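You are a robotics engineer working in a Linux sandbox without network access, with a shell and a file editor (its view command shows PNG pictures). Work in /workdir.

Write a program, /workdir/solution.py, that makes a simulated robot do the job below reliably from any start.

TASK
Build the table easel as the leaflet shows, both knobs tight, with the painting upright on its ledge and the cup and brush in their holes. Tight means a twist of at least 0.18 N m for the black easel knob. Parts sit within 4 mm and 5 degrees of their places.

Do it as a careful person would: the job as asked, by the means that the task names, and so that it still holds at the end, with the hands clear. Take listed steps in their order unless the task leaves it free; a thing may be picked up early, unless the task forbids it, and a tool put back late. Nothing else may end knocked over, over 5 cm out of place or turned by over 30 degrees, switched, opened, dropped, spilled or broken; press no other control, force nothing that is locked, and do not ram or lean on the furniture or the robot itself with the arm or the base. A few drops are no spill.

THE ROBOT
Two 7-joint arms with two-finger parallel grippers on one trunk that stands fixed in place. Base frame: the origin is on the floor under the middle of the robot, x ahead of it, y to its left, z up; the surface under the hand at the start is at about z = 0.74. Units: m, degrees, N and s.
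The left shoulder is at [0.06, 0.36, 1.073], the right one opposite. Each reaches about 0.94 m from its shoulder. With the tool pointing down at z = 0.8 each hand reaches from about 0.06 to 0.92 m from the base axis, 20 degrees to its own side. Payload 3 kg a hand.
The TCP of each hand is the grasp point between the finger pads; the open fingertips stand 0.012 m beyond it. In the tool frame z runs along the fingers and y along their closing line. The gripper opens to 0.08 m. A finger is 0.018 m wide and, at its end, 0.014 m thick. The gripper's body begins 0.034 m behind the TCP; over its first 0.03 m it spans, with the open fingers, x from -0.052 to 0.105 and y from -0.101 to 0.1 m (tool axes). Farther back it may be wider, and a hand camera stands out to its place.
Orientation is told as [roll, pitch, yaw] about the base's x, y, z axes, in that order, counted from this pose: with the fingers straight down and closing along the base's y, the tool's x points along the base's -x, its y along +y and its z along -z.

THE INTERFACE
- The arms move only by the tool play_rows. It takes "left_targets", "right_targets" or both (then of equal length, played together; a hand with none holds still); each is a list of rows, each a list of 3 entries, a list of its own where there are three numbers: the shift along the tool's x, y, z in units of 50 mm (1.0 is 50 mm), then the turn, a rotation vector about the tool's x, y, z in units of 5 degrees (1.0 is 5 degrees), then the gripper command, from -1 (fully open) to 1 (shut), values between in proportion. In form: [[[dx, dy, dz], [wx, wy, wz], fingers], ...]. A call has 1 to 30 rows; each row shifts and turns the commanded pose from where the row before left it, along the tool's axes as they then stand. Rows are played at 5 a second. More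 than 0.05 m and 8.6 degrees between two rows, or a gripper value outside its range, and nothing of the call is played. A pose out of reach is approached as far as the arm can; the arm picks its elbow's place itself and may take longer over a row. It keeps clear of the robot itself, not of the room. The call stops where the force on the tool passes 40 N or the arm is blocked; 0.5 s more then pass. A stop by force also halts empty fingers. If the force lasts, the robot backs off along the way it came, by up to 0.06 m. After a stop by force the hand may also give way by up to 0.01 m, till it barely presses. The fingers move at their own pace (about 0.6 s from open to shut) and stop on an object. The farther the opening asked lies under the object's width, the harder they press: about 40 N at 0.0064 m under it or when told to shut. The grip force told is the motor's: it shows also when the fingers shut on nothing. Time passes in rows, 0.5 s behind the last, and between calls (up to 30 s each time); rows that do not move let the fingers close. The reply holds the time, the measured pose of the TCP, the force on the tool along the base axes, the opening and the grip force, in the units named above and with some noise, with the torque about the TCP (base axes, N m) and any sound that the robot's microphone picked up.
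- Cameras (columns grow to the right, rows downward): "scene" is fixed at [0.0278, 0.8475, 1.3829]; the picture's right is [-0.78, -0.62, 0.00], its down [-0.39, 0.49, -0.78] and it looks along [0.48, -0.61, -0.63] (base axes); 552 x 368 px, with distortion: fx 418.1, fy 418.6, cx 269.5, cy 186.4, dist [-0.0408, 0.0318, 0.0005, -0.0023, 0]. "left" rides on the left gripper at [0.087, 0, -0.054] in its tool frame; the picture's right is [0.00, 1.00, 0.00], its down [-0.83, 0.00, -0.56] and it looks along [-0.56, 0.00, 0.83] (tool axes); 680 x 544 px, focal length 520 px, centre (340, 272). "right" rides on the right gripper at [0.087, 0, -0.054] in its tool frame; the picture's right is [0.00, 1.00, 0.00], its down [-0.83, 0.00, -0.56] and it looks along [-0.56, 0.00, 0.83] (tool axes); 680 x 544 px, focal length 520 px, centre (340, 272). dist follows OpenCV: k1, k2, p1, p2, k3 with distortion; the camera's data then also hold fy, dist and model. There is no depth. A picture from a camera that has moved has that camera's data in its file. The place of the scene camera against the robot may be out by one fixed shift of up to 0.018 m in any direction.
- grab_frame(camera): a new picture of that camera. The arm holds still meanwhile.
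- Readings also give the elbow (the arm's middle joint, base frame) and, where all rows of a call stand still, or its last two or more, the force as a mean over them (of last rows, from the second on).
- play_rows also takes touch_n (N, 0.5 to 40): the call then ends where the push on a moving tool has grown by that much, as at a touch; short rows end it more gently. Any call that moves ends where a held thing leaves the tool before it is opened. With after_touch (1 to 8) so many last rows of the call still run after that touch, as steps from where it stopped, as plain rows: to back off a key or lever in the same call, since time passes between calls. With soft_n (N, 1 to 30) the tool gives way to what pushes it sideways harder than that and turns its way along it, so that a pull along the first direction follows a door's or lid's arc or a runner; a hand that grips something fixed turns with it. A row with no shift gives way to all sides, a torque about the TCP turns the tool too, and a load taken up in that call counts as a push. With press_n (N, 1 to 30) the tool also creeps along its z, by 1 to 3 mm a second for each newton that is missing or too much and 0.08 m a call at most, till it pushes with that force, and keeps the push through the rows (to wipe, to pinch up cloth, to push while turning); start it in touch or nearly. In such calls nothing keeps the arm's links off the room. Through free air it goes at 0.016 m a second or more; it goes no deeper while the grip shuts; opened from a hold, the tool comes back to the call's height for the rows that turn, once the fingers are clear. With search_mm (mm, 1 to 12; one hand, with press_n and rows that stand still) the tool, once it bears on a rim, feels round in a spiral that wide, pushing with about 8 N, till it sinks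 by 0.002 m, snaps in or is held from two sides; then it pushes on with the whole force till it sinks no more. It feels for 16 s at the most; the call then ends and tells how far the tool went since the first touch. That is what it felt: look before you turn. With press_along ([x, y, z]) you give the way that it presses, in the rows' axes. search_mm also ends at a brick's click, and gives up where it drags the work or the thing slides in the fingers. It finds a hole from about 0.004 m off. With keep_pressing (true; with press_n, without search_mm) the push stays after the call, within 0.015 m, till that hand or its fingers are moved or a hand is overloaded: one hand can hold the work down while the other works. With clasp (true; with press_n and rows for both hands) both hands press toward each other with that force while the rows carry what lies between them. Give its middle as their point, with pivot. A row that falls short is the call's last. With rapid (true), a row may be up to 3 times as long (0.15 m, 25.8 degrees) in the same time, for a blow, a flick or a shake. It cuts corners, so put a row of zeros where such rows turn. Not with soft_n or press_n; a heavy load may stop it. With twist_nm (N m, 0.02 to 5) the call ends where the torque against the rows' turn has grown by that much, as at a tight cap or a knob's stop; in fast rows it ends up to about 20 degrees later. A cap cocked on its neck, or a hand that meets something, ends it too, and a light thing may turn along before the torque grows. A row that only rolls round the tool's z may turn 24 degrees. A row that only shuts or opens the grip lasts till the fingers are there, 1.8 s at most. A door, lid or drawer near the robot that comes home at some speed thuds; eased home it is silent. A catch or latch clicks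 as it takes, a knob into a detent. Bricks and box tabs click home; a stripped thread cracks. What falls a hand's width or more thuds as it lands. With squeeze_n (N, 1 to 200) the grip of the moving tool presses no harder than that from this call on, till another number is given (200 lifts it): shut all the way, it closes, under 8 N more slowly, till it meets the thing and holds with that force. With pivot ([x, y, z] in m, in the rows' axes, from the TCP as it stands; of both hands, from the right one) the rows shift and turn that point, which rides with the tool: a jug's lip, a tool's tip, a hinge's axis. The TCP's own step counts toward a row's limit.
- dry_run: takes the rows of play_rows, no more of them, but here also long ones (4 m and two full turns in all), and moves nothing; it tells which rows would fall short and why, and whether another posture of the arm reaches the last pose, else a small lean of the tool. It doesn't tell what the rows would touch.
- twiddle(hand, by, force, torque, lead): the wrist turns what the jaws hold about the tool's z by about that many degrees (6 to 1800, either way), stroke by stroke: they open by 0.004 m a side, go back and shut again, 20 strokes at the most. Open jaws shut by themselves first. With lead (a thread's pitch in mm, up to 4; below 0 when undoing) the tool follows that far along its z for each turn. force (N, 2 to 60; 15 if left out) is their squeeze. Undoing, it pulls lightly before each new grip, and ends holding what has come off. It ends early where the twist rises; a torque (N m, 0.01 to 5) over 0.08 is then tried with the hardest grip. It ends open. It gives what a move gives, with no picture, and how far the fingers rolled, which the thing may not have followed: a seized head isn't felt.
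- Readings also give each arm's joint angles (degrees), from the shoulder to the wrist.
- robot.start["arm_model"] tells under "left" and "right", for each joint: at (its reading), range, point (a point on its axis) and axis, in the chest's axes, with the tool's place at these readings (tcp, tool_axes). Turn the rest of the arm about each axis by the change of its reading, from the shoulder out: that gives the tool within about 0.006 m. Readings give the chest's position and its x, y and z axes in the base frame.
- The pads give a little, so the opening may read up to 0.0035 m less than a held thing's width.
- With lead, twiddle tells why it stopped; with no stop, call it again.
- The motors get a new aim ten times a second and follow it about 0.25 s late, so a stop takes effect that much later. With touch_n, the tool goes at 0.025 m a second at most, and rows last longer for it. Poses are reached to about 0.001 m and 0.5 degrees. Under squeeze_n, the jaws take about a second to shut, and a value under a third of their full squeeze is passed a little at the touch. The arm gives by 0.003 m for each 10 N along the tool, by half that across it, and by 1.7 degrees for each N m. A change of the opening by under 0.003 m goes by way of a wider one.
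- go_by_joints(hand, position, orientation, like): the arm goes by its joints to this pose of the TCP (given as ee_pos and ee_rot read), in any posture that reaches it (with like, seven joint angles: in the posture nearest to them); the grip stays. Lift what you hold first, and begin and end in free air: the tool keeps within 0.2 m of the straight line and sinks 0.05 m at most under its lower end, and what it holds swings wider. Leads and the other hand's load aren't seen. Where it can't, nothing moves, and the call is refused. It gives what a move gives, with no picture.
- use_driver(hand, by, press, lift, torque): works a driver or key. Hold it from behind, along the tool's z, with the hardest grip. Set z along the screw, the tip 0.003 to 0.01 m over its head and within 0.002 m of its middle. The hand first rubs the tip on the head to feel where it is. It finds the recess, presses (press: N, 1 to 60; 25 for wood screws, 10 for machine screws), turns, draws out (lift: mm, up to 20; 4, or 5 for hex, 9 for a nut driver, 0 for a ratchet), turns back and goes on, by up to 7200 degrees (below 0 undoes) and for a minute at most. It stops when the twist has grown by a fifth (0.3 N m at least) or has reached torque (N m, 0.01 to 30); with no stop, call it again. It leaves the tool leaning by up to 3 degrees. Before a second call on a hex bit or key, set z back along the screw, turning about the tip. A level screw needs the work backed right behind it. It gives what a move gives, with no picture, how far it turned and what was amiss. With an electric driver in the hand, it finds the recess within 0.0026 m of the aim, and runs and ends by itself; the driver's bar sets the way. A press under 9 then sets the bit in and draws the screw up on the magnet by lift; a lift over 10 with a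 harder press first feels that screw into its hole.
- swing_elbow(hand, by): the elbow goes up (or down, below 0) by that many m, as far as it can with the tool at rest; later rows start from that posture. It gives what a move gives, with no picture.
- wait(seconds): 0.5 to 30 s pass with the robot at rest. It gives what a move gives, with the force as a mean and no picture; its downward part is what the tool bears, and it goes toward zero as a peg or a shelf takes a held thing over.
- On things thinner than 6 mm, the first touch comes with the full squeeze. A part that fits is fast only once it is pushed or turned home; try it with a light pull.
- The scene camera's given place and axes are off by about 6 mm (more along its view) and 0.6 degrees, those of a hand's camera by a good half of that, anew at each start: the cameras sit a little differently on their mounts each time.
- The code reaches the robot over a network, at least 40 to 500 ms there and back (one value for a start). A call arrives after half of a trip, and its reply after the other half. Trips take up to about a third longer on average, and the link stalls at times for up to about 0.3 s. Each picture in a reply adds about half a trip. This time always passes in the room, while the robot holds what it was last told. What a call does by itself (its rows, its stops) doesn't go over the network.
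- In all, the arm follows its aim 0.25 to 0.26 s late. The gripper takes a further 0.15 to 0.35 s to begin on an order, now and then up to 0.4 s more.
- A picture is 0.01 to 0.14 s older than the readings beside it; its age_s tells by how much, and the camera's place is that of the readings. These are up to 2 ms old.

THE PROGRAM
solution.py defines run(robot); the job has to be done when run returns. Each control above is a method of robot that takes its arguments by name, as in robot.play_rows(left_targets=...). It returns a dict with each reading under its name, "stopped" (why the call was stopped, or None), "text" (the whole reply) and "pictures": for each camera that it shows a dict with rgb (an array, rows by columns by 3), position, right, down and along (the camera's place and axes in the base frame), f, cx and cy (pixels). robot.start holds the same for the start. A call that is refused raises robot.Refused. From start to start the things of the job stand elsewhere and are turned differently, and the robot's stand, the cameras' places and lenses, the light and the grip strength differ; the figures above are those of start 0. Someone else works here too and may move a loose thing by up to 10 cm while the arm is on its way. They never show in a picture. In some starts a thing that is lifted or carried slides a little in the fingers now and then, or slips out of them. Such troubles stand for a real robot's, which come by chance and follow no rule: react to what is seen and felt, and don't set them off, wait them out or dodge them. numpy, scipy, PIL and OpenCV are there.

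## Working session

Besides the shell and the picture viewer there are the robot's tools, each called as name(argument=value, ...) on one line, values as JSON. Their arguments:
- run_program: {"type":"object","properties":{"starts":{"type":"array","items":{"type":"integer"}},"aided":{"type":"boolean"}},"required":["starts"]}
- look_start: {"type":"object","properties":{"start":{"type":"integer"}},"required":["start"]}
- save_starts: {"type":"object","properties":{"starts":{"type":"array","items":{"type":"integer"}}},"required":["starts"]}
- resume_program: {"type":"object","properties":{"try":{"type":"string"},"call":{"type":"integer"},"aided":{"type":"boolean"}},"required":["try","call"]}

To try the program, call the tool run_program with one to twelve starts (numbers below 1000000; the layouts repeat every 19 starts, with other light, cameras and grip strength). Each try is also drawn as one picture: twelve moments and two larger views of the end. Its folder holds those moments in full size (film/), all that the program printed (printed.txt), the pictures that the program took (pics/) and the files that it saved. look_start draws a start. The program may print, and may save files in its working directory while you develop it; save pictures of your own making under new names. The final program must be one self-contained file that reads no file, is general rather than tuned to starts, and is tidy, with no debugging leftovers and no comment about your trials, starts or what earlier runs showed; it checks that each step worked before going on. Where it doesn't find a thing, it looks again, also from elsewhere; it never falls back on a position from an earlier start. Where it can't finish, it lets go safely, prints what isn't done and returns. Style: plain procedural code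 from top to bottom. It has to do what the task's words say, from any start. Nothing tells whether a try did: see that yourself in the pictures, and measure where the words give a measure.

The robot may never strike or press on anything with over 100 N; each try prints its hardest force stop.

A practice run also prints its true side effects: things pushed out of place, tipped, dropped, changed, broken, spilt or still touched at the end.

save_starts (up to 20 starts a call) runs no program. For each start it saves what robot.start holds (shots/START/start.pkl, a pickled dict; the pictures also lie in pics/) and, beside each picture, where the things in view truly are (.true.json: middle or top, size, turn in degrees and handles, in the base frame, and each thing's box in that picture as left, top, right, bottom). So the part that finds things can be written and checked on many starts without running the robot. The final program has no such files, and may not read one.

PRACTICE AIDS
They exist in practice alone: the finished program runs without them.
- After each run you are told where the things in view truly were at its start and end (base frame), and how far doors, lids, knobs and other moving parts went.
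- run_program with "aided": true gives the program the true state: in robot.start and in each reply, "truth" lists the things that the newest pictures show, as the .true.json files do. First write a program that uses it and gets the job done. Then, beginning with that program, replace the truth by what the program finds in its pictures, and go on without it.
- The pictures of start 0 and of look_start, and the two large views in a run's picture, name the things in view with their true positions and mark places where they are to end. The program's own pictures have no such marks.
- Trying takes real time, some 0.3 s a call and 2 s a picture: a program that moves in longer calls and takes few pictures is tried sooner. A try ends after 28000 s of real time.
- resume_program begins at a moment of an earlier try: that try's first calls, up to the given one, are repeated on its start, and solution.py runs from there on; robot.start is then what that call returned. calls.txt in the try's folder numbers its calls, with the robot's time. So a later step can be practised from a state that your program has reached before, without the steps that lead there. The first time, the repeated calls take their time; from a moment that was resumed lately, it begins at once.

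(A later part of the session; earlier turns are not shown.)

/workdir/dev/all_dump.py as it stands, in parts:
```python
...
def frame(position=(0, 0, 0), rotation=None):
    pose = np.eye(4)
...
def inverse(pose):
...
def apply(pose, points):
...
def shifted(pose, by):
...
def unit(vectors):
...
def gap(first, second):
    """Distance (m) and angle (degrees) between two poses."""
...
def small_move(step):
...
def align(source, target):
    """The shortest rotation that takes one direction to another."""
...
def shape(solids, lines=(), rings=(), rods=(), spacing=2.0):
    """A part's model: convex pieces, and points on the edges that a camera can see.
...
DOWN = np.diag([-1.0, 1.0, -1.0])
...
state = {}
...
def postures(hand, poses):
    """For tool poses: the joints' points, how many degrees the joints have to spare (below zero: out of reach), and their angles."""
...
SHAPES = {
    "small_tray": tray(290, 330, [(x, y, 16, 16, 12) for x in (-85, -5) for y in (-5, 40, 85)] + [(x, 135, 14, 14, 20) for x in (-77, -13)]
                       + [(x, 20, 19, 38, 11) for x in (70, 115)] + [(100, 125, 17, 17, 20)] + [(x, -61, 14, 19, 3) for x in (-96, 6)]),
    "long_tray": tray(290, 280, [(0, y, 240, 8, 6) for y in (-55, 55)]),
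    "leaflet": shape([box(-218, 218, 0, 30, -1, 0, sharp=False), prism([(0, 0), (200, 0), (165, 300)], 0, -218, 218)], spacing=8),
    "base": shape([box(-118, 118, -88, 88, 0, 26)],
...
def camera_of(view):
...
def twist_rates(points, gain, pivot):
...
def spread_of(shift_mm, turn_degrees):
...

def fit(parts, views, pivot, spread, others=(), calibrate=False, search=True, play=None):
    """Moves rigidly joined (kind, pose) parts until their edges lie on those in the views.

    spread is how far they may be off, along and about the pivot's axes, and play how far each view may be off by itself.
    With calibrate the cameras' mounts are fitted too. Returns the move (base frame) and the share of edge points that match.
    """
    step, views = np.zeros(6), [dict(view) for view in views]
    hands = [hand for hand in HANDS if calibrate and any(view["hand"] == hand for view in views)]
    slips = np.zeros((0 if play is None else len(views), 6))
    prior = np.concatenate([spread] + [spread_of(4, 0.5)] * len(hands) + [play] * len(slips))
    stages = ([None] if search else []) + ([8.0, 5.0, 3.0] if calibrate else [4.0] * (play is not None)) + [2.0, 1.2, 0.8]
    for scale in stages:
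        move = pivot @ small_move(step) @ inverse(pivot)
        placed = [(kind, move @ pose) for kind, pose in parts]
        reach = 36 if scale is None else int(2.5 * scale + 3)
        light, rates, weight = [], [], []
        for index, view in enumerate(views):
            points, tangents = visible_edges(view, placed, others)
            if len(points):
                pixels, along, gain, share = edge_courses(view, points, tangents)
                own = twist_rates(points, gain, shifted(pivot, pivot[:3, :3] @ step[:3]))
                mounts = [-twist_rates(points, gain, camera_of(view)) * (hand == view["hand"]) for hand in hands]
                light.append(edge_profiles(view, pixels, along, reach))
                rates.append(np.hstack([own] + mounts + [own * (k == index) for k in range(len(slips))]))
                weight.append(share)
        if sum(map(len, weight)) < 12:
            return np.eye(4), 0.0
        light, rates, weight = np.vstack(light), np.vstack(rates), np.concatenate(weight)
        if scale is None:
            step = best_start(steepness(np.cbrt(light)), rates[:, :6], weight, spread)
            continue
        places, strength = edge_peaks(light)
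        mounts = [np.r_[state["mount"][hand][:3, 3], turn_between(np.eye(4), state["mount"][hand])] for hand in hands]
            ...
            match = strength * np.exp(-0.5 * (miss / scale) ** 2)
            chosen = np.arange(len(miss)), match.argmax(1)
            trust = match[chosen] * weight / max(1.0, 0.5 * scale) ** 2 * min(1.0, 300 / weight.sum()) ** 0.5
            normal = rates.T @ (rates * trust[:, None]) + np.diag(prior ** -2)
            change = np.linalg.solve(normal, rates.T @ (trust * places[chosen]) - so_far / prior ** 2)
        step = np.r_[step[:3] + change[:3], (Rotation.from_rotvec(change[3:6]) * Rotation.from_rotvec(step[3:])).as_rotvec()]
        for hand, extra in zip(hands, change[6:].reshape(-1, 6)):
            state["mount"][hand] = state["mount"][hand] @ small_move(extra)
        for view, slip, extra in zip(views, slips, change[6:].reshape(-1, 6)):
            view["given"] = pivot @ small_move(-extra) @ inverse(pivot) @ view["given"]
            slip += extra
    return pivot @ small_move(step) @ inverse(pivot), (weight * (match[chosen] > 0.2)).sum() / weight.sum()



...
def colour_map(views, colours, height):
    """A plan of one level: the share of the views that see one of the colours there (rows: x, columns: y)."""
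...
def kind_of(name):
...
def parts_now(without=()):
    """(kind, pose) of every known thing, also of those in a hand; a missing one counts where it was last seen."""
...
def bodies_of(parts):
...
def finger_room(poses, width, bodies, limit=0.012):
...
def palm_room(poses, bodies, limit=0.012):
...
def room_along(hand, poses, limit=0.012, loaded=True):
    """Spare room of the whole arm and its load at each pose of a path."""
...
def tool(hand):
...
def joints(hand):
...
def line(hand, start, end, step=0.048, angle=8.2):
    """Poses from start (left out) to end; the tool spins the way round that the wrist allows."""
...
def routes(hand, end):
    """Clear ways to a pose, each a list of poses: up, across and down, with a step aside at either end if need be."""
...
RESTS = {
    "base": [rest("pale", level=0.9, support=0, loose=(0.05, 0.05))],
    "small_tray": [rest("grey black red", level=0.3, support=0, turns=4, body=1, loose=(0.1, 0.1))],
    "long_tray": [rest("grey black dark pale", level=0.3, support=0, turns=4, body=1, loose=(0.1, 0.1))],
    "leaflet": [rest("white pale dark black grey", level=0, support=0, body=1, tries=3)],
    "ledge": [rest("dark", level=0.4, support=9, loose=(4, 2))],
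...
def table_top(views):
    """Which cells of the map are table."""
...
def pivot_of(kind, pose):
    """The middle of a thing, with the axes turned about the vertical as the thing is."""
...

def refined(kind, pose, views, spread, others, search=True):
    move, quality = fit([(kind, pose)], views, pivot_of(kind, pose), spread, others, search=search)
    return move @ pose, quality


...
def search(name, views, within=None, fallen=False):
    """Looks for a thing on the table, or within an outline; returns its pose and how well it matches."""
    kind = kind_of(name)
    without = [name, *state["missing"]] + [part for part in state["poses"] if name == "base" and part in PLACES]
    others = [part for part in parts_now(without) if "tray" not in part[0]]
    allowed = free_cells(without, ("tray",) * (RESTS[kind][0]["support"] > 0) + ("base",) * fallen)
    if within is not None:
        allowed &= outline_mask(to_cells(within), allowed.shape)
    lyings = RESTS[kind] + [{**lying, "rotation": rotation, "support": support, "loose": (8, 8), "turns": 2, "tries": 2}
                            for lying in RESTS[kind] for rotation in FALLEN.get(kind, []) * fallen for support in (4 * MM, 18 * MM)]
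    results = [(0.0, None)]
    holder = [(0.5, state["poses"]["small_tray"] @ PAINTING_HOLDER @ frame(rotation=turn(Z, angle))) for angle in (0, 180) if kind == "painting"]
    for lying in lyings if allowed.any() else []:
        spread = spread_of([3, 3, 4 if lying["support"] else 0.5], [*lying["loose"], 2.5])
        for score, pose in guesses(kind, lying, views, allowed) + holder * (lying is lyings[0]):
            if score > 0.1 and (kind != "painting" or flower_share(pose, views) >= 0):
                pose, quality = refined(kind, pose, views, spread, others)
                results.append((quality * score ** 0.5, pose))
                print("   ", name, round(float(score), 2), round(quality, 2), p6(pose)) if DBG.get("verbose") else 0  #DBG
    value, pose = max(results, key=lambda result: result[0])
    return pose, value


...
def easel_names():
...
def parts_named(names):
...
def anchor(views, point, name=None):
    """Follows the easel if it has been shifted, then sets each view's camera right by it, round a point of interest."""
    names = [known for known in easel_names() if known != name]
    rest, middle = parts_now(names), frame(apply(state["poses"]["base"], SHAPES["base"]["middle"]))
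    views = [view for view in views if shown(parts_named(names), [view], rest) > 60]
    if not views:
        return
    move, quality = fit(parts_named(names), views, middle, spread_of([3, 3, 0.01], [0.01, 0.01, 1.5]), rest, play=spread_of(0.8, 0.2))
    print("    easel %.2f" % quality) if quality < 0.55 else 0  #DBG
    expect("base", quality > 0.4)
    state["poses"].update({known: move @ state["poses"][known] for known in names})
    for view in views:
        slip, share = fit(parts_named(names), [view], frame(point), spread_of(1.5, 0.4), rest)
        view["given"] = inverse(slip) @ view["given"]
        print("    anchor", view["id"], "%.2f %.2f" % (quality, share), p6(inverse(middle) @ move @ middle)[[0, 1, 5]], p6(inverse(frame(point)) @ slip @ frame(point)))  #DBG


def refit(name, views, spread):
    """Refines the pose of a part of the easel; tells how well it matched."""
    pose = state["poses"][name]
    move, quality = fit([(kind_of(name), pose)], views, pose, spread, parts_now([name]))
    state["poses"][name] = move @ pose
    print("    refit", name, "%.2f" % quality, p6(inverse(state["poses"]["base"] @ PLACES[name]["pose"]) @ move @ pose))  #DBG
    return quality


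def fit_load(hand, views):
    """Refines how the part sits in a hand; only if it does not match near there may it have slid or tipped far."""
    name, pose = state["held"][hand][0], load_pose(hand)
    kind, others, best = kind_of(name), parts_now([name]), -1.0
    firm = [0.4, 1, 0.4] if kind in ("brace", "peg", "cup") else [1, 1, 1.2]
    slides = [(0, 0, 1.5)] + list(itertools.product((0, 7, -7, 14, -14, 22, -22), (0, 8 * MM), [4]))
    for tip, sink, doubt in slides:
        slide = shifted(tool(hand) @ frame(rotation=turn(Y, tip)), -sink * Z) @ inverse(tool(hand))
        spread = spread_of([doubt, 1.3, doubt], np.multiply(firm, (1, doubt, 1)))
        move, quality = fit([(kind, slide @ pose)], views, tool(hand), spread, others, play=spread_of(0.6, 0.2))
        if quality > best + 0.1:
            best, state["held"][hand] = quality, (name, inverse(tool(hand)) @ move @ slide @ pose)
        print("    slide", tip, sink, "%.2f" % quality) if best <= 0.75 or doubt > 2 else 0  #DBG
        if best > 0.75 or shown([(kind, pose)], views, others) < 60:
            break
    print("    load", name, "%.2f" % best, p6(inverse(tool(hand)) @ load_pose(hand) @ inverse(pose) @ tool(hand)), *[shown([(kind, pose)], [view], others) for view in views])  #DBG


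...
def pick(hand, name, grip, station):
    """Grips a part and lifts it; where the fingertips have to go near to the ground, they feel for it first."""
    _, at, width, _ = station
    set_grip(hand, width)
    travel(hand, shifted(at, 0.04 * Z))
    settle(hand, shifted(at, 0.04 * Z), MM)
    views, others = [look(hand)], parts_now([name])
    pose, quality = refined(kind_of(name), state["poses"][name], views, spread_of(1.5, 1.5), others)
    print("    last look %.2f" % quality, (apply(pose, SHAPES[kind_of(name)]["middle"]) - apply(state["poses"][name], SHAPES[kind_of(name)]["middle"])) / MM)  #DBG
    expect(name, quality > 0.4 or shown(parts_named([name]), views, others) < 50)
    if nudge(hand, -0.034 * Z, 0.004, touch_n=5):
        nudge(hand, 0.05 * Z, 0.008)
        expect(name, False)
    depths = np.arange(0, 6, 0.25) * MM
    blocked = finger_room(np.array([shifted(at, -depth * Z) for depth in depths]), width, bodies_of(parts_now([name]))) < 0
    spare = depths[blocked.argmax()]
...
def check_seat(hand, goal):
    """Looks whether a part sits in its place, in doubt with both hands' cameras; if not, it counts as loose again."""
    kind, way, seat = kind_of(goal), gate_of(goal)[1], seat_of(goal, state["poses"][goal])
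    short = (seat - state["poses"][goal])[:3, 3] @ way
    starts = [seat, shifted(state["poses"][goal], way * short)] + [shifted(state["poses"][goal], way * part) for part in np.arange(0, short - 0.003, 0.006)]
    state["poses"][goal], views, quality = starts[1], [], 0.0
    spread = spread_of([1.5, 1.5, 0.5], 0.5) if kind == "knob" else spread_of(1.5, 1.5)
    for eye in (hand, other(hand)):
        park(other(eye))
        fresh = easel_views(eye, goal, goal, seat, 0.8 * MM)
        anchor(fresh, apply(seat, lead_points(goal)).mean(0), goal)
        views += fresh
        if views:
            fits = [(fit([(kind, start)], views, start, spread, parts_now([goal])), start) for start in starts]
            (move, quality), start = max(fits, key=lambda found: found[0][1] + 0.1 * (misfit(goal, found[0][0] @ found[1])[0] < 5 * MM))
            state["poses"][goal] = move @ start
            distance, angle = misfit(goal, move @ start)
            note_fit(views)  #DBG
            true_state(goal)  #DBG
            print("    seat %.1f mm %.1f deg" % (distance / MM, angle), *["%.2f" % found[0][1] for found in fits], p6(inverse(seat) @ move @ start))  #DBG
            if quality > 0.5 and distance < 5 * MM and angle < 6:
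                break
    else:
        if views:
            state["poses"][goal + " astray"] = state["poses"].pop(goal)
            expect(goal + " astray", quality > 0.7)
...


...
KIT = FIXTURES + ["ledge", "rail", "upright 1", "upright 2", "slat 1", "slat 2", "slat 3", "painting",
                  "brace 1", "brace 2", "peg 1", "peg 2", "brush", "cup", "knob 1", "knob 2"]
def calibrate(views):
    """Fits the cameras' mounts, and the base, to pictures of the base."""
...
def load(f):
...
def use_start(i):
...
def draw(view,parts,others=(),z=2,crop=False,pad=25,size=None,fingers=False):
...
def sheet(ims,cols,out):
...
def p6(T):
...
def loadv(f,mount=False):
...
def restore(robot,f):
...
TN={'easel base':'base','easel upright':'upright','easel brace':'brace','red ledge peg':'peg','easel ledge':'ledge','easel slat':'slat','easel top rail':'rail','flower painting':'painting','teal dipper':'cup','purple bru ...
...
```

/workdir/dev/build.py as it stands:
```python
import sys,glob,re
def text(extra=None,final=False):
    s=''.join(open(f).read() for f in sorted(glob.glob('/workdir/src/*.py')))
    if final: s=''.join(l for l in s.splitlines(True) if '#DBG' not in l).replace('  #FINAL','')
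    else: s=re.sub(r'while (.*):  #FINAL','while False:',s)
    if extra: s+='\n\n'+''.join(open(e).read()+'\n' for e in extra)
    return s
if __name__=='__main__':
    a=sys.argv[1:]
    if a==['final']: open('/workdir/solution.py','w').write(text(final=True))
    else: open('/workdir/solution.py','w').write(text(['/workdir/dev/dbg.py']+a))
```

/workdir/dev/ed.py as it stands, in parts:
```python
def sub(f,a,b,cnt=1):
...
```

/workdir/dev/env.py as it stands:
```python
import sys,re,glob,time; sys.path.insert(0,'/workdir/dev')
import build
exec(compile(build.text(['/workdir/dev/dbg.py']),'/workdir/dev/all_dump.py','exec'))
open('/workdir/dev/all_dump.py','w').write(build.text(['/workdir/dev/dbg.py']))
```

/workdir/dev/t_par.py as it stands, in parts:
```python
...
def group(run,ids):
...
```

```bash
cd /workdir/dev; export OMP_NUM_THREADS=1 OPENBLAS_NUM_THREADS=1; cat > e3.py <<'E'
from ed import *
sub('30','search=True, play=None):','search=True, play=False):')
sub('30','''    spread is how far they may be off, along and about the pivot's axes, and play how far each view may be off by itself.
    With calibrate the cameras' mounts are fitted too. Returns''','''    spread is how far they may be off, along and about the pivot's axes. With calibrate the cameras' mounts are fitted too.
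    With play each view may be a little off by itself, most of all in depth: rounded edges make a thing look small.
    Returns''')
sub('30','''    slips = np.zeros((0 if play is None else len(views), 6))
    prior = np.concatenate([spread] + [spread_of(4, 0.5)] * len(hands) + [play] * len(slips))
    stages = ([None] if search else []) + ([8.0, 5.0, 3.0] if calibrate else [4.0] * (play is not None)) + [2.0, 1.2, 0.8]
''','''    middle = np.mean([apply(pose, SHAPES[kind]["middle"]) for kind, pose in parts], axis=0)
    rays = [middle - camera_of(view)[:3, 3] for view in views if play]
    sights, slips = [frame(middle, align(Z, unit(ray))) for ray in rays], np.zeros((len(rays), 6))
    prior = np.concatenate([spread] + [spread_of(4, 0.5)] * len(hands) + [spread_of([0.6, 0.6, 20 * np.linalg.norm(ray)], 0.2) for ray in rays])
    stages = [None] * search + [8.0, 5.0, 3.0] * calibrate + [4.0] * play + [2.0, 1.2, 0.8]
''')
sub('30','''                own = twist_rates(points, gain, shifted(pivot, pivot[:3, :3] @ step[:3]))
''','')
sub('30','''                rates.append(np.hstack([own] + mounts + [own * (k == index) for k in range(len(slips))]))
''','''                plays = [twist_rates(points, gain, sight) * (k == index) for k, sight in enumerate(sights)]
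                rates.append(np.hstack([twist_rates(points, gain, shifted(pivot, pivot[:3, :3] @ step[:3]))] + mounts + plays))
''')
sub('30','''        for view, slip, extra in zip(views, slips, change[6:].reshape(-1, 6)):
            view["given"] = pivot @ small_move(-extra) @ inverse(pivot) @ view["given"]''','''        for view, sight, slip, extra in zip(views, sights, slips, change[6:].reshape(-1, 6)):
            view["given"] = sight @ small_move(-extra) @ inverse(sight) @ view["given"]''')
sub('70','play=spread_of(0.8, 0.2)','play=True')
sub('70','play=spread_of(0.6, 0.2)','play=True')
sub('70','views, pose, spread, parts_now([name]))\n    state["poses"][name] = move @ pose','views, pose, spread, parts_now([name]), play=True)\n    state["poses"][name] = move @ pose')
E
python3 e3.py; python3 t_ml.py
```

```text
19 67 peg right before [-1.4  0.2] old [-2.5  2.7] new [-1.   0.2]
19 70 peg right before [-1.   1.4] old [ 2.2 -4.3] new [-0.9  1.4]
22 46 upright right before [-3.4  0.6] old [-3.6  2.4] new [-2.4  3.1]
22 48 upright right before [-5.2  2.1] old [-4.4  0.4] new [-2.9  1.3]
23 20 upright left before [-1.6  0.8] old [-7.   1.5] new [-0.9 -0. ]
25 72 ledge placed before [3.1 1.7] [1.4 0.5] old [2.9 2. ] [1.  0.1] new [2.  1.2] [0.3 0.4]
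28 74 peg right before [ 1.  -2.4] old [ 2.3 -5.9] new [-0.3 -2.4]
28 77 peg right before [ 2.5 -3.9] old [-0.8  2.9] new [ 0.8 -2.1]
29 116 rail placed before [-0.9  0.5] [ 1.6 -0.3] old [-5.  -0.3] [-2.3 -0.6] new [-3.  -0.2] [-1.1  1. ]
29 119 rail placed before [-5.5 -0.5] [-3.8 -0.7] old [-4.1 -1. ] [-2.5 -0.7] new [-2.6 -1.2] [-2.1 -0.3]
29 122 rail placed before [-4.7 -0.6] [-3.1 -0.4] old [-3.5 -0.3] [-2.3 -0.4] new [-1.6 -0.2] [-1.1  0.5]
```

```bash
cd /workdir/dev; export OMP_NUM_THREADS=1 OPENBLAS_NUM_THREADS=1; cat > t_la.py <<'E'
from env import *
import glob,collections
res=collections.defaultdict(list)
for run in sorted(glob.glob('/workdir/runs/044_*')):
    cs=sorted(glob.glob(run+'/c*.pkl'))
    if not cs: continue
    T=[]
    for c in cs:
        d,n,_,_=pickle.load(open(c,'rb')); tr=d['read'].get('truth') or []; T.append((n,tr['things'] if isinstance(tr,dict) else tr))
    restore(None,cs[0]); L=open(run+'/dev.txt').read().split('\n'); ids=[]
    for i,l in enumerate(L):
        m=re.match(r'\s+view (\d+)',l)
        if m: ids.append(int(m.group(1))); continue
        m=re.match(r'\s+look_at (.*?) (\d\.\d\d)',l)
        if m and ids and float(m.group(2))>0.55:
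            name=m.group(1); kind=kind_of(name); views=[loadv(run+'/v%03d.pkl'%k,True) for k in ids[-2:]]
            state['poses']=dict(views[0]['poses']); state['held']={}; pose=state['poses'][name]; mid=SHAPES[kind]['middle']
            old=pickle.load(open(run+'/f%03d.pkl'%ids[-1],'rb'))['poses'][name]
            c=[t['centre'] for n,tr in T if n<views[0]['call'] and (n>views[0]['call']-150) for t in tr if TN.get(t['name'])==kind and np.linalg.norm(apply(old,mid)-t['centre'])<0.009]
            if c:
                out=[pose,old]
                for play,sp in ((False,[3,3,2]),(True,[3,3,2]),(True,[3,3,1])):
                    move,q=fit([(kind,pose)],views,pivot_of(kind,pose),spread_of(sp,3),parts_now([name]),play=play); out.append(move@pose)
                res[kind].append([(apply(p,mid)-c[-1])*1000 for p in out])
        if not l.strip().startswith(('DRY','RESYNC')): ids=[]
for kind,r in list(res.items())+[('all',sum(res.values(),[]))]:
    r=np.array(r); h=np.linalg.norm(r[...,:2],axis=2)
    print('%-8s'%kind,len(r),' | '.join('xy %.1f/%.1f z %.1f±%.1f'%(np.sqrt((h[:,k]**2).mean()),h[:,k].max(),r[:,k,2].mean(),r[:,k,2].std()) for k in range(r.shape[1])))
E
time python3 t_la.py
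```

```text
upright  30 xy 1.2/2.2 z 0.5±1.4 | xy 1.1/2.3 z -0.1±0.4 | xy 1.1/2.3 z -0.1±0.4 | xy 1.2/2.3 z -0.1±0.4 | xy 1.2/2.2 z 0.2±1.2
brace    42 xy 1.1/1.9 z -0.0±0.7 | xy 1.4/2.2 z -1.0±0.9 | xy 1.3/2.4 z -0.8±0.9 | xy 1.2/2.2 z -0.6±0.6 | xy 1.2/2.2 z -0.3±0.6
peg      31 xy 1.1/1.9 z 0.3±0.7 | xy 1.0/1.6 z 0.4±0.5 | xy 1.1/1.9 z 0.4±0.6 | xy 1.0/1.7 z 0.2±0.5 | xy 1.0/1.7 z 0.2±0.4
knob     9 xy 1.2/2.0 z 0.0±1.1 | xy 1.3/1.9 z 0.5±0.7 | xy 1.3/1.9 z 0.5±0.7 | xy 1.2/1.7 z 0.9±0.4 | xy 1.2/1.7 z 0.6±0.4
rail     8 xy 1.4/2.7 z 0.4±0.3 | xy 1.3/2.0 z -0.4±0.9 | xy 1.4/2.0 z -0.4±1.0 | xy 1.5/1.8 z -0.2±0.5 | xy 1.6/1.8 z 0.0±0.3
ledge    7 xy 3.0/7.1 z 1.5±1.4 | xy 1.2/2.0 z 0.4±0.3 | xy 1.2/2.0 z 0.4±0.3 | xy 1.3/2.2 z 0.9±0.5 | xy 1.5/3.0 z 1.2±0.9
slat     31 xy 1.1/2.1 z 0.5±0.4 | xy 1.4/2.7 z 0.6±0.7 | xy 1.4/2.7 z 0.5±0.7 | xy 1.4/2.5 z 0.4±0.6 | xy 1.4/2.5 z 0.4±0.4
painting 6 xy 1.0/1.4 z 0.7±0.6 | xy 1.4/2.1 z 0.5±0.9 | xy 1.5/2.3 z 0.5±0.9 | xy 1.4/2.1 z 0.8±0.5 | xy 1.5/2.1 z 0.9±0.3
brush    6 xy 1.1/1.7 z -0.0±0.0 | xy 1.2/1.4 z -0.0±0.0 | xy 1.2/1.3 z -0.0±0.0 | xy 1.1/1.4 z -0.0±0.0 | xy 1.1/1.4 z -0.0±0.0
cup      6 xy 1.2/2.1 z -0.0±0.9 | xy 1.4/2.0 z 0.1±0.3 | xy 1.4/2.0 z 0.1±0.3 | xy 1.4/2.0 z 0.2±0.3 | xy 1.4/2.1 z 0.2±0.3
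all      176 xy 1.3/7.1 z 0.3±0.9 | xy 1.3/2.7 z -0.0±0.9 | xy 1.2/2.7 z -0.0±0.8 | xy 1.2/2.5 z 0.1±0.7 | xy 1.3/3.0 z 0.2±0.8
real	0m31.980s
user	0m29.863s
sys	0m1.063s
```

```bash
cd /workdir/dev; cat > e4.py <<'E'
from ed import *
sub('50','''others, search=True):
    move, quality = fit([(kind, pose)], views, pivot_of(kind, pose), spread, others, search=search)''','''others, play=False):
    move, quality = fit([(kind, pose)], views, pivot_of(kind, pose), spread, others, play=play)''')
sub('70','refined(kind, pose, views, spread, others)','refined(kind, pose, views, spread, others, True)')
sub('80','spread_of(1.5, 1.5), others)','spread_of(1.5, 1.5), others, True)')
sub('80','start, spread, parts_now([goal])), start)','start, spread, parts_now([goal]), play=True), start)')
E
python3 e4.py; grep -n "search=" ../src/*.py | cut -c1-120; cat ../runs/044_start33/dev.txt | cut -c1-200 | tail -12; echo; awk '/done slat middle/{f=1} f' ../runs/044_start25/dev.txt | cut -c1-170 | head -8; echo; awk '/done brace right/{f=1} f' ../runs/044_start37/dev.txt | grep -v "anchor\|view \|hop " | cut -c1-170 | head -50
```

```text
../src/30_fit.py:152:def fit(parts, views, pivot, spread, others=(), calibrate=False, search=True, play=False):
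../src/90_run.py:15:                         parts_now(["base"]), calibrate=True, search=False)
    mounts [-1.86  2.89 -5.    0.48 -0.79  0.31] [-5.4  -0.37 -3.04  0.06  0.33  0.06] [632.63 167.5  740.     0.    -0.     2.13]
    leaflet 0.13 [979.57 176.8  741.05  -0.05  -0.26 -85.68]
    find leaflet 0.00 None []
    find leaflet 0.17 [1012.23   98.28  740.36    0.37   -0.07   87.73] []
Stopped: the leaflet is not to be found
Not done: base, upright left, upright right, brace left, brace right, peg left, peg right, ledge placed, slat low, slat middle, slat high, rail placed, knob left, knob right, painting placed, brush pl

== call 752 done slat middle t=1394 cpu=127 real=1383 rss=271
    view 98 44 doubt 1.08
    view 99 43 doubt 0.20
    look_at slat 3 1.00 [ 1.5  -0.02  0.11  0.18  0.07  0.15]
slat high: no grip suits the slat
== call 758 trouble t=1405 cpu=132 real=1400 rss=271
GAVE UP slat high
    view 100 21 doubt 0.62

== call 332 done brace right t=571 cpu=67 real=645 rss=253
    look_at peg 2 0.89 [-0.64 -0.17  0.6  -0.    0.16  0.76]
  plan 4.8 peg 2 left [ 10.    0.  -16.6   0.  -70.    0. ]  drop 0
    last look 0.93 [-0.43 -1.05 -2.43]
    pick peg 2 width 13.0 [ 0.33 -0.14  0.07  0.29 -0.13  0.03] dz 0.0 3.25
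    refit upright left 0.83 [-0.27  0.39  0.01 -0.14 -0.69 -0.03]
    load peg 2 0.94 [-0.57  0.6   3.46 -0.04 -0.96  0.09] [0.47 0.55 0.7  0.4  1.26 0.39]
    slide [-102.03   20.92   61.04   88.2   -67.51   91.77] F [ 0.19 -0.25 -0.7 ] T [0.   0.05 0.03] w12.9 STOP
    slide [-100.82   21.01   61.91   88.46  -67.5    91.53] F [-0.6   0.85 -0.9 ] T [ 0.    0.02 -0.02] w12.9 
    home [-100.12   21.14   62.01   88.46  -67.5    91.53] F [-1.36 -0.03  0.2 ] T [-0.02  0.07  0.02] w12.9 STOP
    pushed 5 [-98.82  21.47  61.52  89.27 -67.55  90.72] F [-5.03  1.18 -1.3 ] T [0.   0.12 0.01] w12.9 
    pushed 5 [-98.27  21.42  61.66  88.98 -67.47  90.95] F [-4.68 -0.82  1.6 ] T [-0.05  0.09  0.02] w12.9 
    easel 0.12
peg left: the base is not where it was
== call 396 trouble t=668 cpu=78 real=746 rss=253
    RESYNC left 0.010904099290067013 3.215877986294357
    find base 0.59 [579.88 294.4  740.21  -0.01   0.01 156.83] [([0.579, 0.294, 0.753], 157.0, 0)]
    TRUE peg left [-13.44  -2.19  -3.  ] yaw -50.0 tilt 101 base err [ 2.07 -0.92 -0.11]
    seat 3.3 mm 0.3 deg 0.41 0.42 [-1.92 -0.55  0.12  0.14 -0.3  -0.  ]
    TRUE peg left [-13.44  -2.19  -3.  ] yaw -50.0 tilt 101 base err [ 1.37 -0.24 -0.21]
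    seat 4.3 mm 1.4 deg 0.36 0.37 [-3.95  0.28  2.05  0.08  1.39  0.03]
peg left: the peg is not where it was
== call 425 trouble t=721 cpu=82 real=798 rss=253
    find peg left astray 0.51 [522.84  50.2  780.95   2.27   9.    12.22] [([0.524, 0.026, 0.753], 0.0, 90), ([0.672, 0.233, 0.799], 107.0, 101)]
    look_at peg 1 0.95 [ 0.29 -0.24  1.01 -0.    0.76  0.13]
  plan 10.2 peg 1 right [  8.9   0.  -23.1   0.  -45.    0. ] relay drop 0
    last look 0.99 [ 0.19  0.49 -2.78]
    pick peg 1 width 12.9 [ 0.26 -0.1   0.04  0.06  0.05  0.15] dz -0.2 1.75
    put_down peg 1 [-0.33  0.42  0.38 -0.16 -0.3  -0.14]
== call 465 relay peg left t=842 cpu=131 real=924 rss=253
    look_at peg 1 0.89 [-1.15 -2.34  0.4   0.01 -1.23 -0.74]
  plan 1.8 peg 1 left [  9.9   0.  -18.7   0.  -62.    0. ]  drop 0
    last look 0.99 [-0.27 -0.69 -2.32]
    pick peg 1 width 12.7 [-0.35 -0.28 -0.14 -0.13  0.07  0.04] dz 0.5 2.25
    easel 0.55
    refit upright left 0.97 [ 0.27 -0.23  0.02 -0.4  -0.99 -0.36]
    load peg 1 0.94 [-1.64 -0.2   0.93  0.01  4.6  -0.03] [0.23 0.13 0.21 0.38 0.49 0.26]
    slide [-100.07   21.75   60.13   88.6   -60.06   90.89] F [-0.78 -0.22 -0.6 ] T [ 0.    0.04 -0.01] w12.7 
    home [-98.52  21.65  60.2   88.79 -60.04  90.72] F [-2.37  0.73 -0.7 ] T [-0.03  0.14  0.01] w12.7 STOP
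    pushed 5 [-97.26  21.4   60.57  88.99 -60.02  90.45] F [-4.12 -0.01  1.5 ] T [-0.02  0.12 -0.02] w12.7 
    pushed 5 [-96.76  21.5   60.47  88.99 -60.02  90.45] F [-3.51 -0.18  0.4 ] T [-0.01  0.1  -0.03] w12.7 
    TRUE peg left [-2.53  0.27 -1.  ] yaw 93.0 tilt 93 base err [ 0.67 -0.1  -0.26]
    seat 3.2 mm 1.3 deg 0.64 0.64 [ 0.21 -1.42 -1.66 -1.24 -0.98  0.02]
== call 533 done peg left t=936 cpu=135 real=1013 rss=275
    look_at peg left astray 0.07 [ 5.22 -1.86 -1.29 -0.07  0.28  0.02]
peg right: the peg is not where it was
== call 539 trouble t=942 cpu=135 real=1018 rss=275
    find peg left astray 0.79 [ 735.4   205.23  749.2  -146.94   84.78 -177.37] [([0.661, 0.235, 0.801], -110.0, 93), ([0.735, 0.207, 0.747], 56.0, 90)]
    look_at peg left astray 0.84 [ 1.    1.33 -1.9  -0.03 -8.6  -4.2 ]
peg right: no grip suits the peg
```

View /workdir/runs/044_start33/pics/000_scene.png

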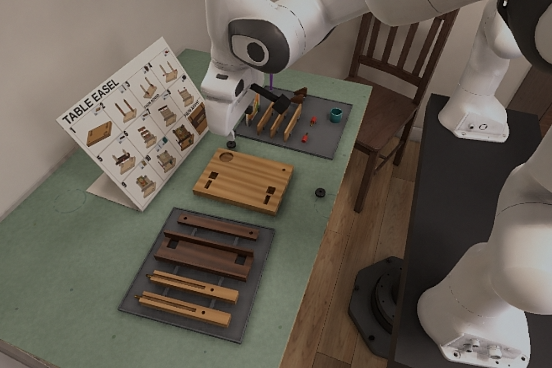

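```bash
cd /workdir/dev; export OMP_NUM_THREADS=1 OPENBLAS_NUM_THREADS=1; cat t_sv.py; cat ../src/32_colour.py; grep -h "^leaflet\|^base" ../runs/044_*/survey.txt | paste - - | sed 's/  */ /g' | cut -c1-130
```

```text
from env import *
import resource,cProfile,pstats
run=sys.argv[1]; i=int(run.split('start')[1])
print('import',time.process_time(),resource.getrusage(0).ru_maxrss//1000)
use_start(i); vs=[loadv(f) for f in sorted(glob.glob(f'../runs/{run}/v*.pkl'))[:16]]
def f():
    views=vs[:8]; state['top']=table_top(views)
    for name in KIT:
        boxed = kind_of(name) in ("slat", "painting", "brace", "peg", "brush")
        DBG['verbose']=name in sys.argv[2:]
        pose, value = search(name, views, apply(state["poses"]["small_tray"], SHAPES["small_tray"]["corners"]) if boxed else None)
        state["poses"][name] = pose; print(name,'%.2f'%value,end='; ')
        if name == "base": calibrate(views)
    print('search',time.process_time(),resource.getrusage(0).ru_maxrss//1000)
    calibrate(vs)
    for name in KIT[1:]:
        kind = kind_of(name)
        state["poses"][name], _ = refined(kind, state["poses"][name], vs, spread_of(2, [*RESTS[kind][0]["loose"], 1.5]), parts_now([name]))
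if 'prof' in sys.argv: cProfile.run('f()','/tmp/p'); pstats.Stats('/tmp/p').sort_stats('tottime').print_stats(12)
else: f()
print('end',time.process_time(),resource.getrusage(0).ru_maxrss//1000,time.time()-DBG['t0'])


# ---------------------------------------------------------------- colours and maps

# Red over green, blue over green and lightness (logarithms), each counted from the table's colour, and their spreads.
COLOURS = {
    "table": ((0, 0, -0.1), (0.035, 0.035, 0.45)),
    "grey": ((0.11, 0.12, -0.28), (0.045, 0.04, 0.22)),
    "black": ((0.13, 0.10, -0.95), (0.07, 0.06, 0.3)),
    "pale": ((0.33, -0.26, 0.0), (0.09, 0.09, 0.35)),
    "dark": ((0.42, -0.08, -0.62), (0.09, 0.08, 0.3)),
    "red": ((1.05, 0.0, -0.45), (0.25, 0.12, 0.35)),
    "teal": ((-0.6, 0.1, -0.65), (0.3, 0.1, 0.5)),
    "purple": ((0.6, 0.8, -0.6), (0.25, 0.27, 0.35)),
    "white": ((0.12, 0.07, 0.35), (0.05, 0.06, 0.18)),
    "paint": ((0.2, -0.85, -0.15), (0.4, 0.28, 0.35)),
}
CELL = 2 * MM
MAP_CORNER = np.array([0.16, -0.70])
MAP_SIZE = (820, 430)


def colour_shares(view):
    """For each colour, how surely each pixel has it (0 to 255)."""
    if "shares" not in view:
        logs = np.log(cv2.GaussianBlur(view["rgb"].astype(np.float32), (0, 0), 0.8) + 5)
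        tints = np.dstack([logs[..., 0] - logs[..., 1], logs[..., 2] - logs[..., 1], logs.mean(-1)])
        sample = tints[::6, ::6].reshape(-1, 3)
        sample = sample[(sample[:, 2] > 3.9) & (sample[:, 1] - sample[:, 0] > -0.3)]
        greenness = -sample[:, :2].sum(1)
        table = np.median(sample[greenness > np.percentile(greenness, 90)], axis=0)
        for _ in range(4):
            table = np.median(sample[np.linalg.norm(sample[:, :2] - table[:2], axis=1) < 0.06], axis=0)
        tints -= table
        odds = {name: np.exp(-0.5 * (((tints - np.float32(mean)) / np.float32(spread)) ** 2).sum(-1)) for name, (mean, spread) in COLOURS.items()}
        total = sum(odds.values()) + 2e-4
        shares = {name: value / total for name, value in odds.items()}
        dimmer = cv2.morphologyEx(cv2.GaussianBlur(tints[..., 2], (0, 0), 1.5), cv2.MORPH_BLACKHAT, np.ones((61, 61), np.uint8))
        shares["dim"] = (shares["grey"] + shares["black"]) * np.clip(dimmer / 0.45, 0, 1)
        view["shares"] = {name: (255 * share).astype(np.uint8) for name, share in shares.items()}
    return view["shares"]


def open_pixels(view):
    """Which pixels are not covered by the hand's own fingers."""
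    free = np.ones(view["rgb"].shape[:2], np.uint8)
    for pose, pieces, _ in view["screens"][:2]:
        outline = cv2.convexHull(project(view, apply(pose, np.vstack([piece["corners"] for piece in pieces])))[0].astype(np.int32))
        cv2.fillConvexPoly(free, outline, 0)
        cv2.polylines(free, [outline], True, 0, 60)
    return free


def colour_map(views, colours, height):
    """A plan of one level: the share of the views that see one of the colours there (rows: x, columns: y)."""
    total, count = np.zeros((2, *MAP_SIZE[::-1]), np.float32)
    for view in views:
        pixels, local = project(view, np.array([(*MAP_CORNER + CELL * np.array(step), height) for step in ((0, 1), (1, 0), (0, 0))]))
        lens = np.array([[view["f"], 0, view["centre"][0]], [0, view["f"], view["centre"][1]], [0, 0, 1]])
        warp = lens @ (local - np.array([[1], [1], [0]]) * local[2]).T
        ahead = warp[2, 0] * np.arange(MAP_SIZE[0]) + warp[2, 1] * np.arange(MAP_SIZE[1])[:, None] + warp[2, 2] > 0
        flat = lambda layer: cv2.warpPerspective(layer, warp, MAP_SIZE, flags=cv2.INTER_LINEAR | cv2.WARP_INVERSE_MAP) * ahead
        free = open_pixels(view)
        total += flat(sum(colour_shares(view)[name] for name in colours) * free)
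        count += flat(255 * free)
    return total / np.maximum(count, 128)
base [592.46 233.25 740. -0. -0. -89.12]	leaflet [772.68 217.65 745.64 -0.82 -0.04 -91.25]
base [548.21 236.68 739.99 0. -0. -84.32]	leaflet [686.1 279.61 745.28 -1.21 -0.07 -92.55]
base [579.43 140.47 740. 0. -0. -91.75]	leaflet [816.21 116.28 746.31 -1.33 -0.13 -80.42]
base [531.93 145.05 740. -0. 0. 24.6 ]	leaflet [764.49 132.73 745.69 -1.09 0.02 -96.58]
base [494.61 132.44 740. 0. 0.01 -87.32]	leaflet [683.74 112.53 745.56 -1.26 0.03 -90.57]
base [591.01 148.3 740. 0. -0. -94.1 ]	leaflet [784.2 105.91 746.29 -1.33 -0.17 -81.05]
base [390. 31.84 740. 0. -0. -85.37]	leaflet [730.39 47.99 745.43 -1.36 0.03 -81.75]
base [490.92 94.31 740. -0. 0.01 -89.95]	leaflet [710.12 115.94 745.94 -1.02 -0.01 -88.01]
base [539.08 189.84 740. -0. 0.01 -96.76]	leaflet [727.2 217.73 745.69 -0.92 0.09 -85.11]
base [ 640.97 140.15 740. 0. 0. -104.15]	leaflet [792.78 148.73 746.17 -1.05 0.02 -95.65]
base [630.41 247.39 740. 0. 0. 161.67]	leaflet [806.55 294.65 745.54 -0.9 0.06 -93.12]
```

```bash
cd /workdir/dev; export OMP_NUM_THREADS=1 OPENBLAS_NUM_THREADS=1; python3 kn.py 044_start37 382 398 | cut -c1-175
```

```text
382 {left: 11, touch_n: 1.5}    left [742.1 182.4 811.6] [24.0, 20.2, -9.8] F[0.6, 0.2, -1.3] T[-0.05, 0.0, -0.03] w12.9 g27
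383 {left: 5, touch_n: 4}  STOP  left [733.8 185. 811.8] [23.9, 20.0, -9.8] F[-0.1, 0.3, -0.7] T[-0.02, -0.05, 0.03] w12.9 g27
384 {left: 1, touch_n: 4}    left [732.6 185.3 812.7] [23.9, 19.9, -9.8] F[0.3, -1.0, -0.9] T[-0.01, -0.02, -0.02] w12.9 g27
385 {left: 12, touch_n: 4}  STOP  left [731.9 185.4 812.8] [23.9, 19.9, -9.8] F[1.3, -0.4, 0.2] T[0.0, -0.07, 0.02] w12.9 g27
386 {left: 10, press_n: 5, press_along: [0.9325935306896882, 0.006012546997800171, 0.3608783116153511], soft_n: 2}    left [730.5 185.5 812.4] [23.8, 19.6, -9.9] F[4.4, -2.7, 
387 {left: 10, press_n: 5, press_along: [0.9354231787212854, 0.005534530442833882, 0.3534866980294287], soft_n: 2}    left [730. 185.7 812.5] [23.9, 19.7, -9.9] F[4.7, -0.7, 1
388 {left: 1}    left [728.1 186.1 812.4] [23.8, 20.1, -9.6] F[0.9, 0.3, 0.0] T[-0.01, 0.01, 0.0] w17.8 g0
389 {left: 1}    left [728. 186.2 812.3] [23.8, 20.1, -9.6] F[-1.2, -0.4, -0.5] T[-0.04, -0.02, 0.01] w25.4 g0
390 {left: 3}    left [756.2 178.9 811.2] [23.7, 20.1, -9.6] F[-0.4, -0.3, -0.3] T[0.02, -0.05, 0.01] w25.4 g0
392 {left: 11}    left [636.8 97.3 894.2] [44.0, -11.2, 8.1] F[-0.8, -0.8, 0.4] T[0.0, 0.0, -0.03] w25.4 g0
393 grab_frame  
395 {left: 14}    left [670.2 276.1 941.8] [-2.0, -12.3, -69.6] F[11.0, -12.2, 16.6] T[0.45, 1.55, 0.98] w25.4 g0
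396 grab_frame  
397 {right: 1}    right [ 339.8 -679.9 1200.5] [-0.2, -0.1, -0.1] F[-0.4, 0.7, 0.9] T[0.01, -0.04, -0.02] w32.1 g0
398 {left: 1}    left [670.1 276.7 941.1] [-2.3, -12.4, -69.6] F[9.7, -12.7, 16.2] T[0.43, 1.51, 1.03] w35.6 g0
```

```bash
cd /workdir/dev; export OMP_NUM_THREADS=1 OPENBLAS_NUM_THREADS=1; cat > t_x.py <<'E'
from env import *
run='/workdir/runs/044_start37/'
for c in (332,396):
    restore(None,run+'c%04d.pkl'%c); tr=state['read']['truth']; tr=tr['things'] if isinstance(tr,dict) else tr
    print(c,DBG['v'],p6(state['poses']['base']),[(t['name'][6:10],t['centre'],t['yaw'],t['tilt']) for t in tr if TN.get(t['name']) in('base','upright','peg')])
n=DBG['v']; print('room',room_along('left',[tool('left')],0.03),p6(tool('left')),joints('left'),postures('left',tool('left')[None])[2])
ims=[]
for k in (n-2,n-1,n):
    v=loadv(run+'v%03d.pkl'%k); ims.append(draw(v,parts_now(),z=0.8))
sheet(ims,3,'a.png')
E
python3 t_x.py; grep -A22 "^## 395$" ../runs/044_start37/texts.txt | grep -iv "right_\|chest" | cut -c1-200
```

```text
332 54 [630.51 246.62 739.98  -0.01   0.04 161.69] [('base', [0.63, 0.248, 0.753], 162.0, 0), ('upri', [0.543, 0.254, 0.854], -18.0, 0), ('dge ', [0.524, 0.026, 0.753], 0.0, 90), ('upri', [0.704, 0.2, 0.854], 161.0, 0), ('dge ', [0.524, -0.056, 0.753], -180.0, 90)]
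396 62 [629.01 248.37 739.99  -0.01   0.05 161.63] [('base', [0.571, 0.292, 0.773], 154.0, 11), ('upri', [0.465, 0.32, 0.856], -26.0, 14), ('dge ', [0.524, 0.026, 0.753], 0.0, 90), ('upri', [0.611, 0.257, 0.887], 154.0, 19), ('dge ', [0.637, 0.239, 0.842], 8.0, 75)]
room [0.02] [ 670.2  276.1  941.8 -178.    12.3  110.4] [-44.4  30.   53.2 114.4 -16.7  44.3 -54. ] [[  0.86  18.9    4.94 114.44  14.94  44.1  -74.86]]
## 395
clock: 667.5
left_ee_pos: [0.6702, 0.2761, 0.9418]
left_ee_rot: [-2.0, -12.3, -69.6]
left_wrist_force: [11.0, -12.2, 16.6]
left_wrist_torque: [0.45, 1.55, 0.98]
left_grip_width: 0.0254
left_gripper_force: 0.0
left_joint angles: [-44.4, 30.0, 53.2, 114.4, -16.7, 44.3, -54.0]
left_elbow: [0.2501, 0.4518, 1.3213]
left joints allow a turn about the tool's z of: [180.0, -200.0]
## 396
taken
```

View /workdir/dev/a.png

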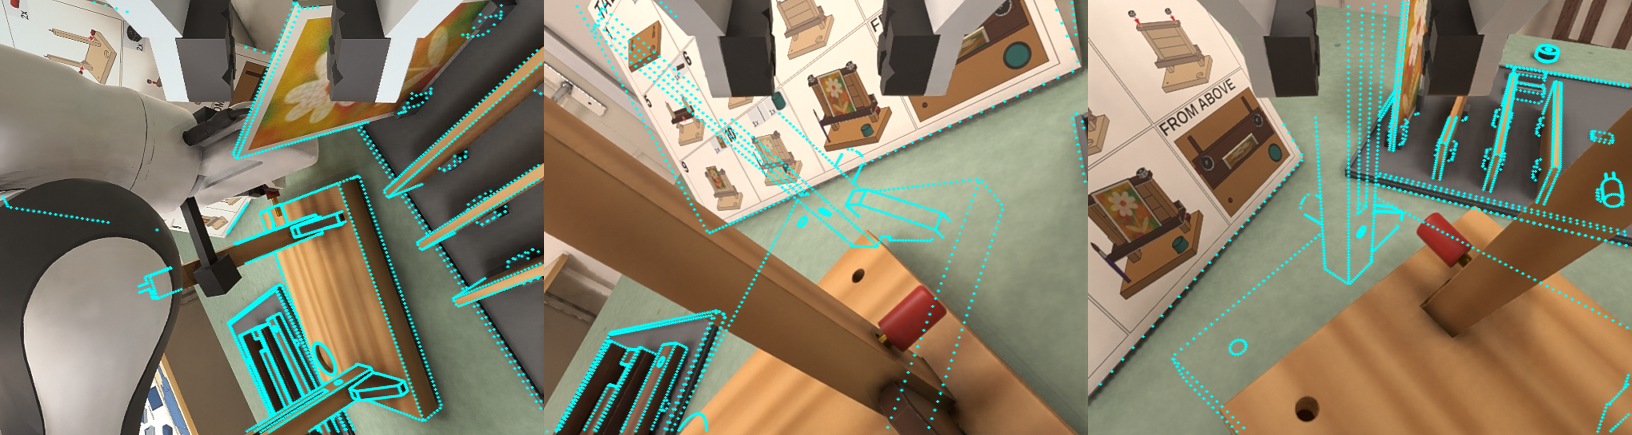

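```bash
cd /workdir/dev; export OMP_NUM_THREADS=1 OPENBLAS_NUM_THREADS=1; grep -n "^39[0-5]\b" ../runs/044_start37/calls.txt | cut -c1-200; grep -A1 "^39[0-2] " ../runs/044_start37/log.txt | cut -c1-220; cat > t_x.py <<'E'
from env import *
run='/workdir/runs/044_start37/'
restore(None,run+'c0396.pkl'); v=loadv(run+'v061.pkl'); state['read'].update(v['read']); state['poses']=dict(v['poses'])
start=frame((0.7562,0.1789,0.8112),Rotation.from_euler('xyz',[23.7,20.1,-9.6],degrees=True).as_matrix()@DOWN); state['aim']['left']=start
way=next(routes('left',v['tool'])); B=state['poses']['base']
fine=[p for a,b in zip([start]+way,way) for p in line('left',a,b,0.01,2)]
print(len(way),[p6(inverse(B)@p)[:3].round(0).tolist() for p in way])
E=bodies_of(parts_named(easel_names()))
print((palm_room(np.array(fine),E,0.05)*1000).round(0)); print((finger_room(np.array(fine),0.025,E,0.05)*1000).round(0))
E
python3 t_x.py
```

```text
390:390 654.2 s play_rows
391:391 660.7 s dry_run
392:392 663.8 s play_rows
393:393 663.9 s grab_frame
394:394 664.1 s dry_run
395:395 667.5 s play_rows
390 play_rows {'left_targets': 3} -> None
    left [756.2 178.9 811.2] [23.7, 20.1, -9.6] F[-0.4, -0.3, -0.3] T[0.02, -0.05, 0.01] w25.4 g0 q[12.6, 75.6, 22.1, 35.6, -40.0, 96.7, 13.9]
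391 dry left every row is in reach
392 play_rows {'left_targets': 11} -> None
    left [636.8  97.3 894.2] [44.0, -11.2, 8.1] F[-0.8, -0.8, 0.4] T[0.0, 0.0, -0.03] w25.4 g0 q[19.1, 43.8, 21.4, 84.9, -49.6, 88.9, 68.8]Traceback (most recent call last):
  File "/workdir/dev/t_x.py", line 5, in <module>
    way=next(routes('left',v['tool'])); B=state['poses']['base']
StopIteration
```

```bash
cd /workdir/dev; export OMP_NUM_THREADS=1 OPENBLAS_NUM_THREADS=1; cat > t_x.py <<'E'
from env import *
run='/workdir/runs/044_start37/'
restore(None,run+'c0396.pkl'); v=loadv(run+'v061.pkl'); state['read'].update(v['read']); state['poses']=dict(v['poses'])
start=frame((0.7562,0.1789,0.8112),Rotation.from_euler('xyz',[23.7,20.1,-9.6],degrees=True).as_matrix()@DOWN); end=v['tool']
E=bodies_of(parts_named(easel_names())); B=state['poses']['base']; print(easel_names(),p6(inverse(B)@start),p6(inverse(B)@end))
for rise in (0,0.03,0.07,0.12):
    low=max(start[2,3],end[2,3]); c=[start,*[shifted(f,Z*max(0,low+rise-f[2,3])) for f in (start,end)],end]
    legs=[(a,b) for a,b in zip(c,c[1:]) if max(gap(a,b))>1e-5]
    fine=np.array([p for a,b in legs for p in line('left',a,b,0.012,4)])
    print(rise,sum(len(line('left',a,b)) for a,b in legs),(palm_room(fine,E,0.05)*1000).round(0),(finger_room(fine,0.025,E,0.05)*1000).round(0).min())
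E
python3 t_x.py; grep -il "someone\|moved" ../runs/044_start37/printed.txt; tail -5 ../runs/044_start37/printed.txt | cut -c1-300
```

```text
['base', 'upright left', 'upright right', 'brace left', 'brace right', 'peg left'] [-142.66   25.84   71.1   156.3   -20.15    8.77] [-54.88 141.38 154.32 136.01  11.16  26.38]
0 7 [ 3.  3.  3.  3.  9. 13. 13. 27. 20. 13.  5. -0.  4.  9. 13. 19. 35. 50. 50. 50.] 3.0
0.03 9 [ 3.  3.  3.  3.  7. 13. 13. 19. 27. 34. 32. 23. 18. 16. 18. 22. 24. 30. 37. 44. 50. 50. 50. 50. 50. 50.] 3.0
0.07 11 [ 3.  3.  3.  3.  9. 13. 13. 21. 29. 37. 40. 40. 44. 39. 39. 39. 39. 41. 45. 47. 50. 50. 50. 50. 50. 50. 50. 50. 50. 50. 50. 50.] 12.0
0.12 13 [ 3.  3.  3.  3. 10. 13. 13. 22. 31. 39. 40. 41. 44. 47. 50. 50. 50. 50. 50. 50. 50. 50. 50. 50. 50. 50. 50. 50. 50. 50. 50. 50. 50. 50. 50. 50. 50. 50. 50. 50.] 12.0
Not done: peg right, ledge placed, slat low, slat middle, slat high, rail placed, knob left, knob right, painting placed, brush placed, cup placed
```

```bash
cd /workdir/dev; export OMP_NUM_THREADS=1 OPENBLAS_NUM_THREADS=1; cat > t_x.py <<'E'
from env import *
run='044_start33'; use_start(33); vs=[loadv(f) for f in sorted(glob.glob(f'../runs/{run}/v*.pkl'))[:8]]
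state['top']=table_top(vs)
for name in KIT[:4]:
    DBG['verbose']=name=='leaflet'
    pose,value=search(name,vs); state['poses'][name]=pose
    if name=='base': calibrate(vs)
m=colour_map(vs,RESTS['leaflet'][0]['colours'],0.74); w=colour_map(vs,['white'],0.74); t=colour_map(vs,['table'],0.74)
a=np.dstack([m*255,t*255,state['top']*120.]).clip(0,255).astype(np.uint8)[::-1,::-1]
b=np.vstack([a,cv2.cvtColor((w*255).clip(0,255).astype(np.uint8)[::-1,::-1],cv2.COLOR_GRAY2BGR)])
c=np.vstack([cv2.resize(draw(vs[k],parts_now(),z=1),(538,430)) for k in (1,5)])
cv2.imwrite('a.png',np.hstack([b,c]))
E
python3 t_x.py
```

```text
    mounts [-2.96  2.73 -5.62  0.48 -0.7   0.31] [-5.18 -0.49 -2.98  0.07  0.29  0.06] [632.78 167.63 740.     0.    -0.     2.13]
    leaflet 0.53 0.18 [1014.19  146.64  740.88    0.11   -0.23   91.49]
    leaflet 0.53 0.19 [982.6  146.61 740.97   0.01   0.12 -85.95]
    leaflet 0.51 0.2 [1017.88   98.81  741.18   -0.1    -0.3    89.58]
    leaflet 0.51 0.14 [984.97 103.21 741.    -0.01  -0.04 -86.32]
    leaflet 0.49 0.14 [1012.23  192.82  742.04   -0.6    -0.28   97.13]
    leaflet 0.49 0.18 [980.   176.76 741.05  -0.05  -0.26 -85.64]
```

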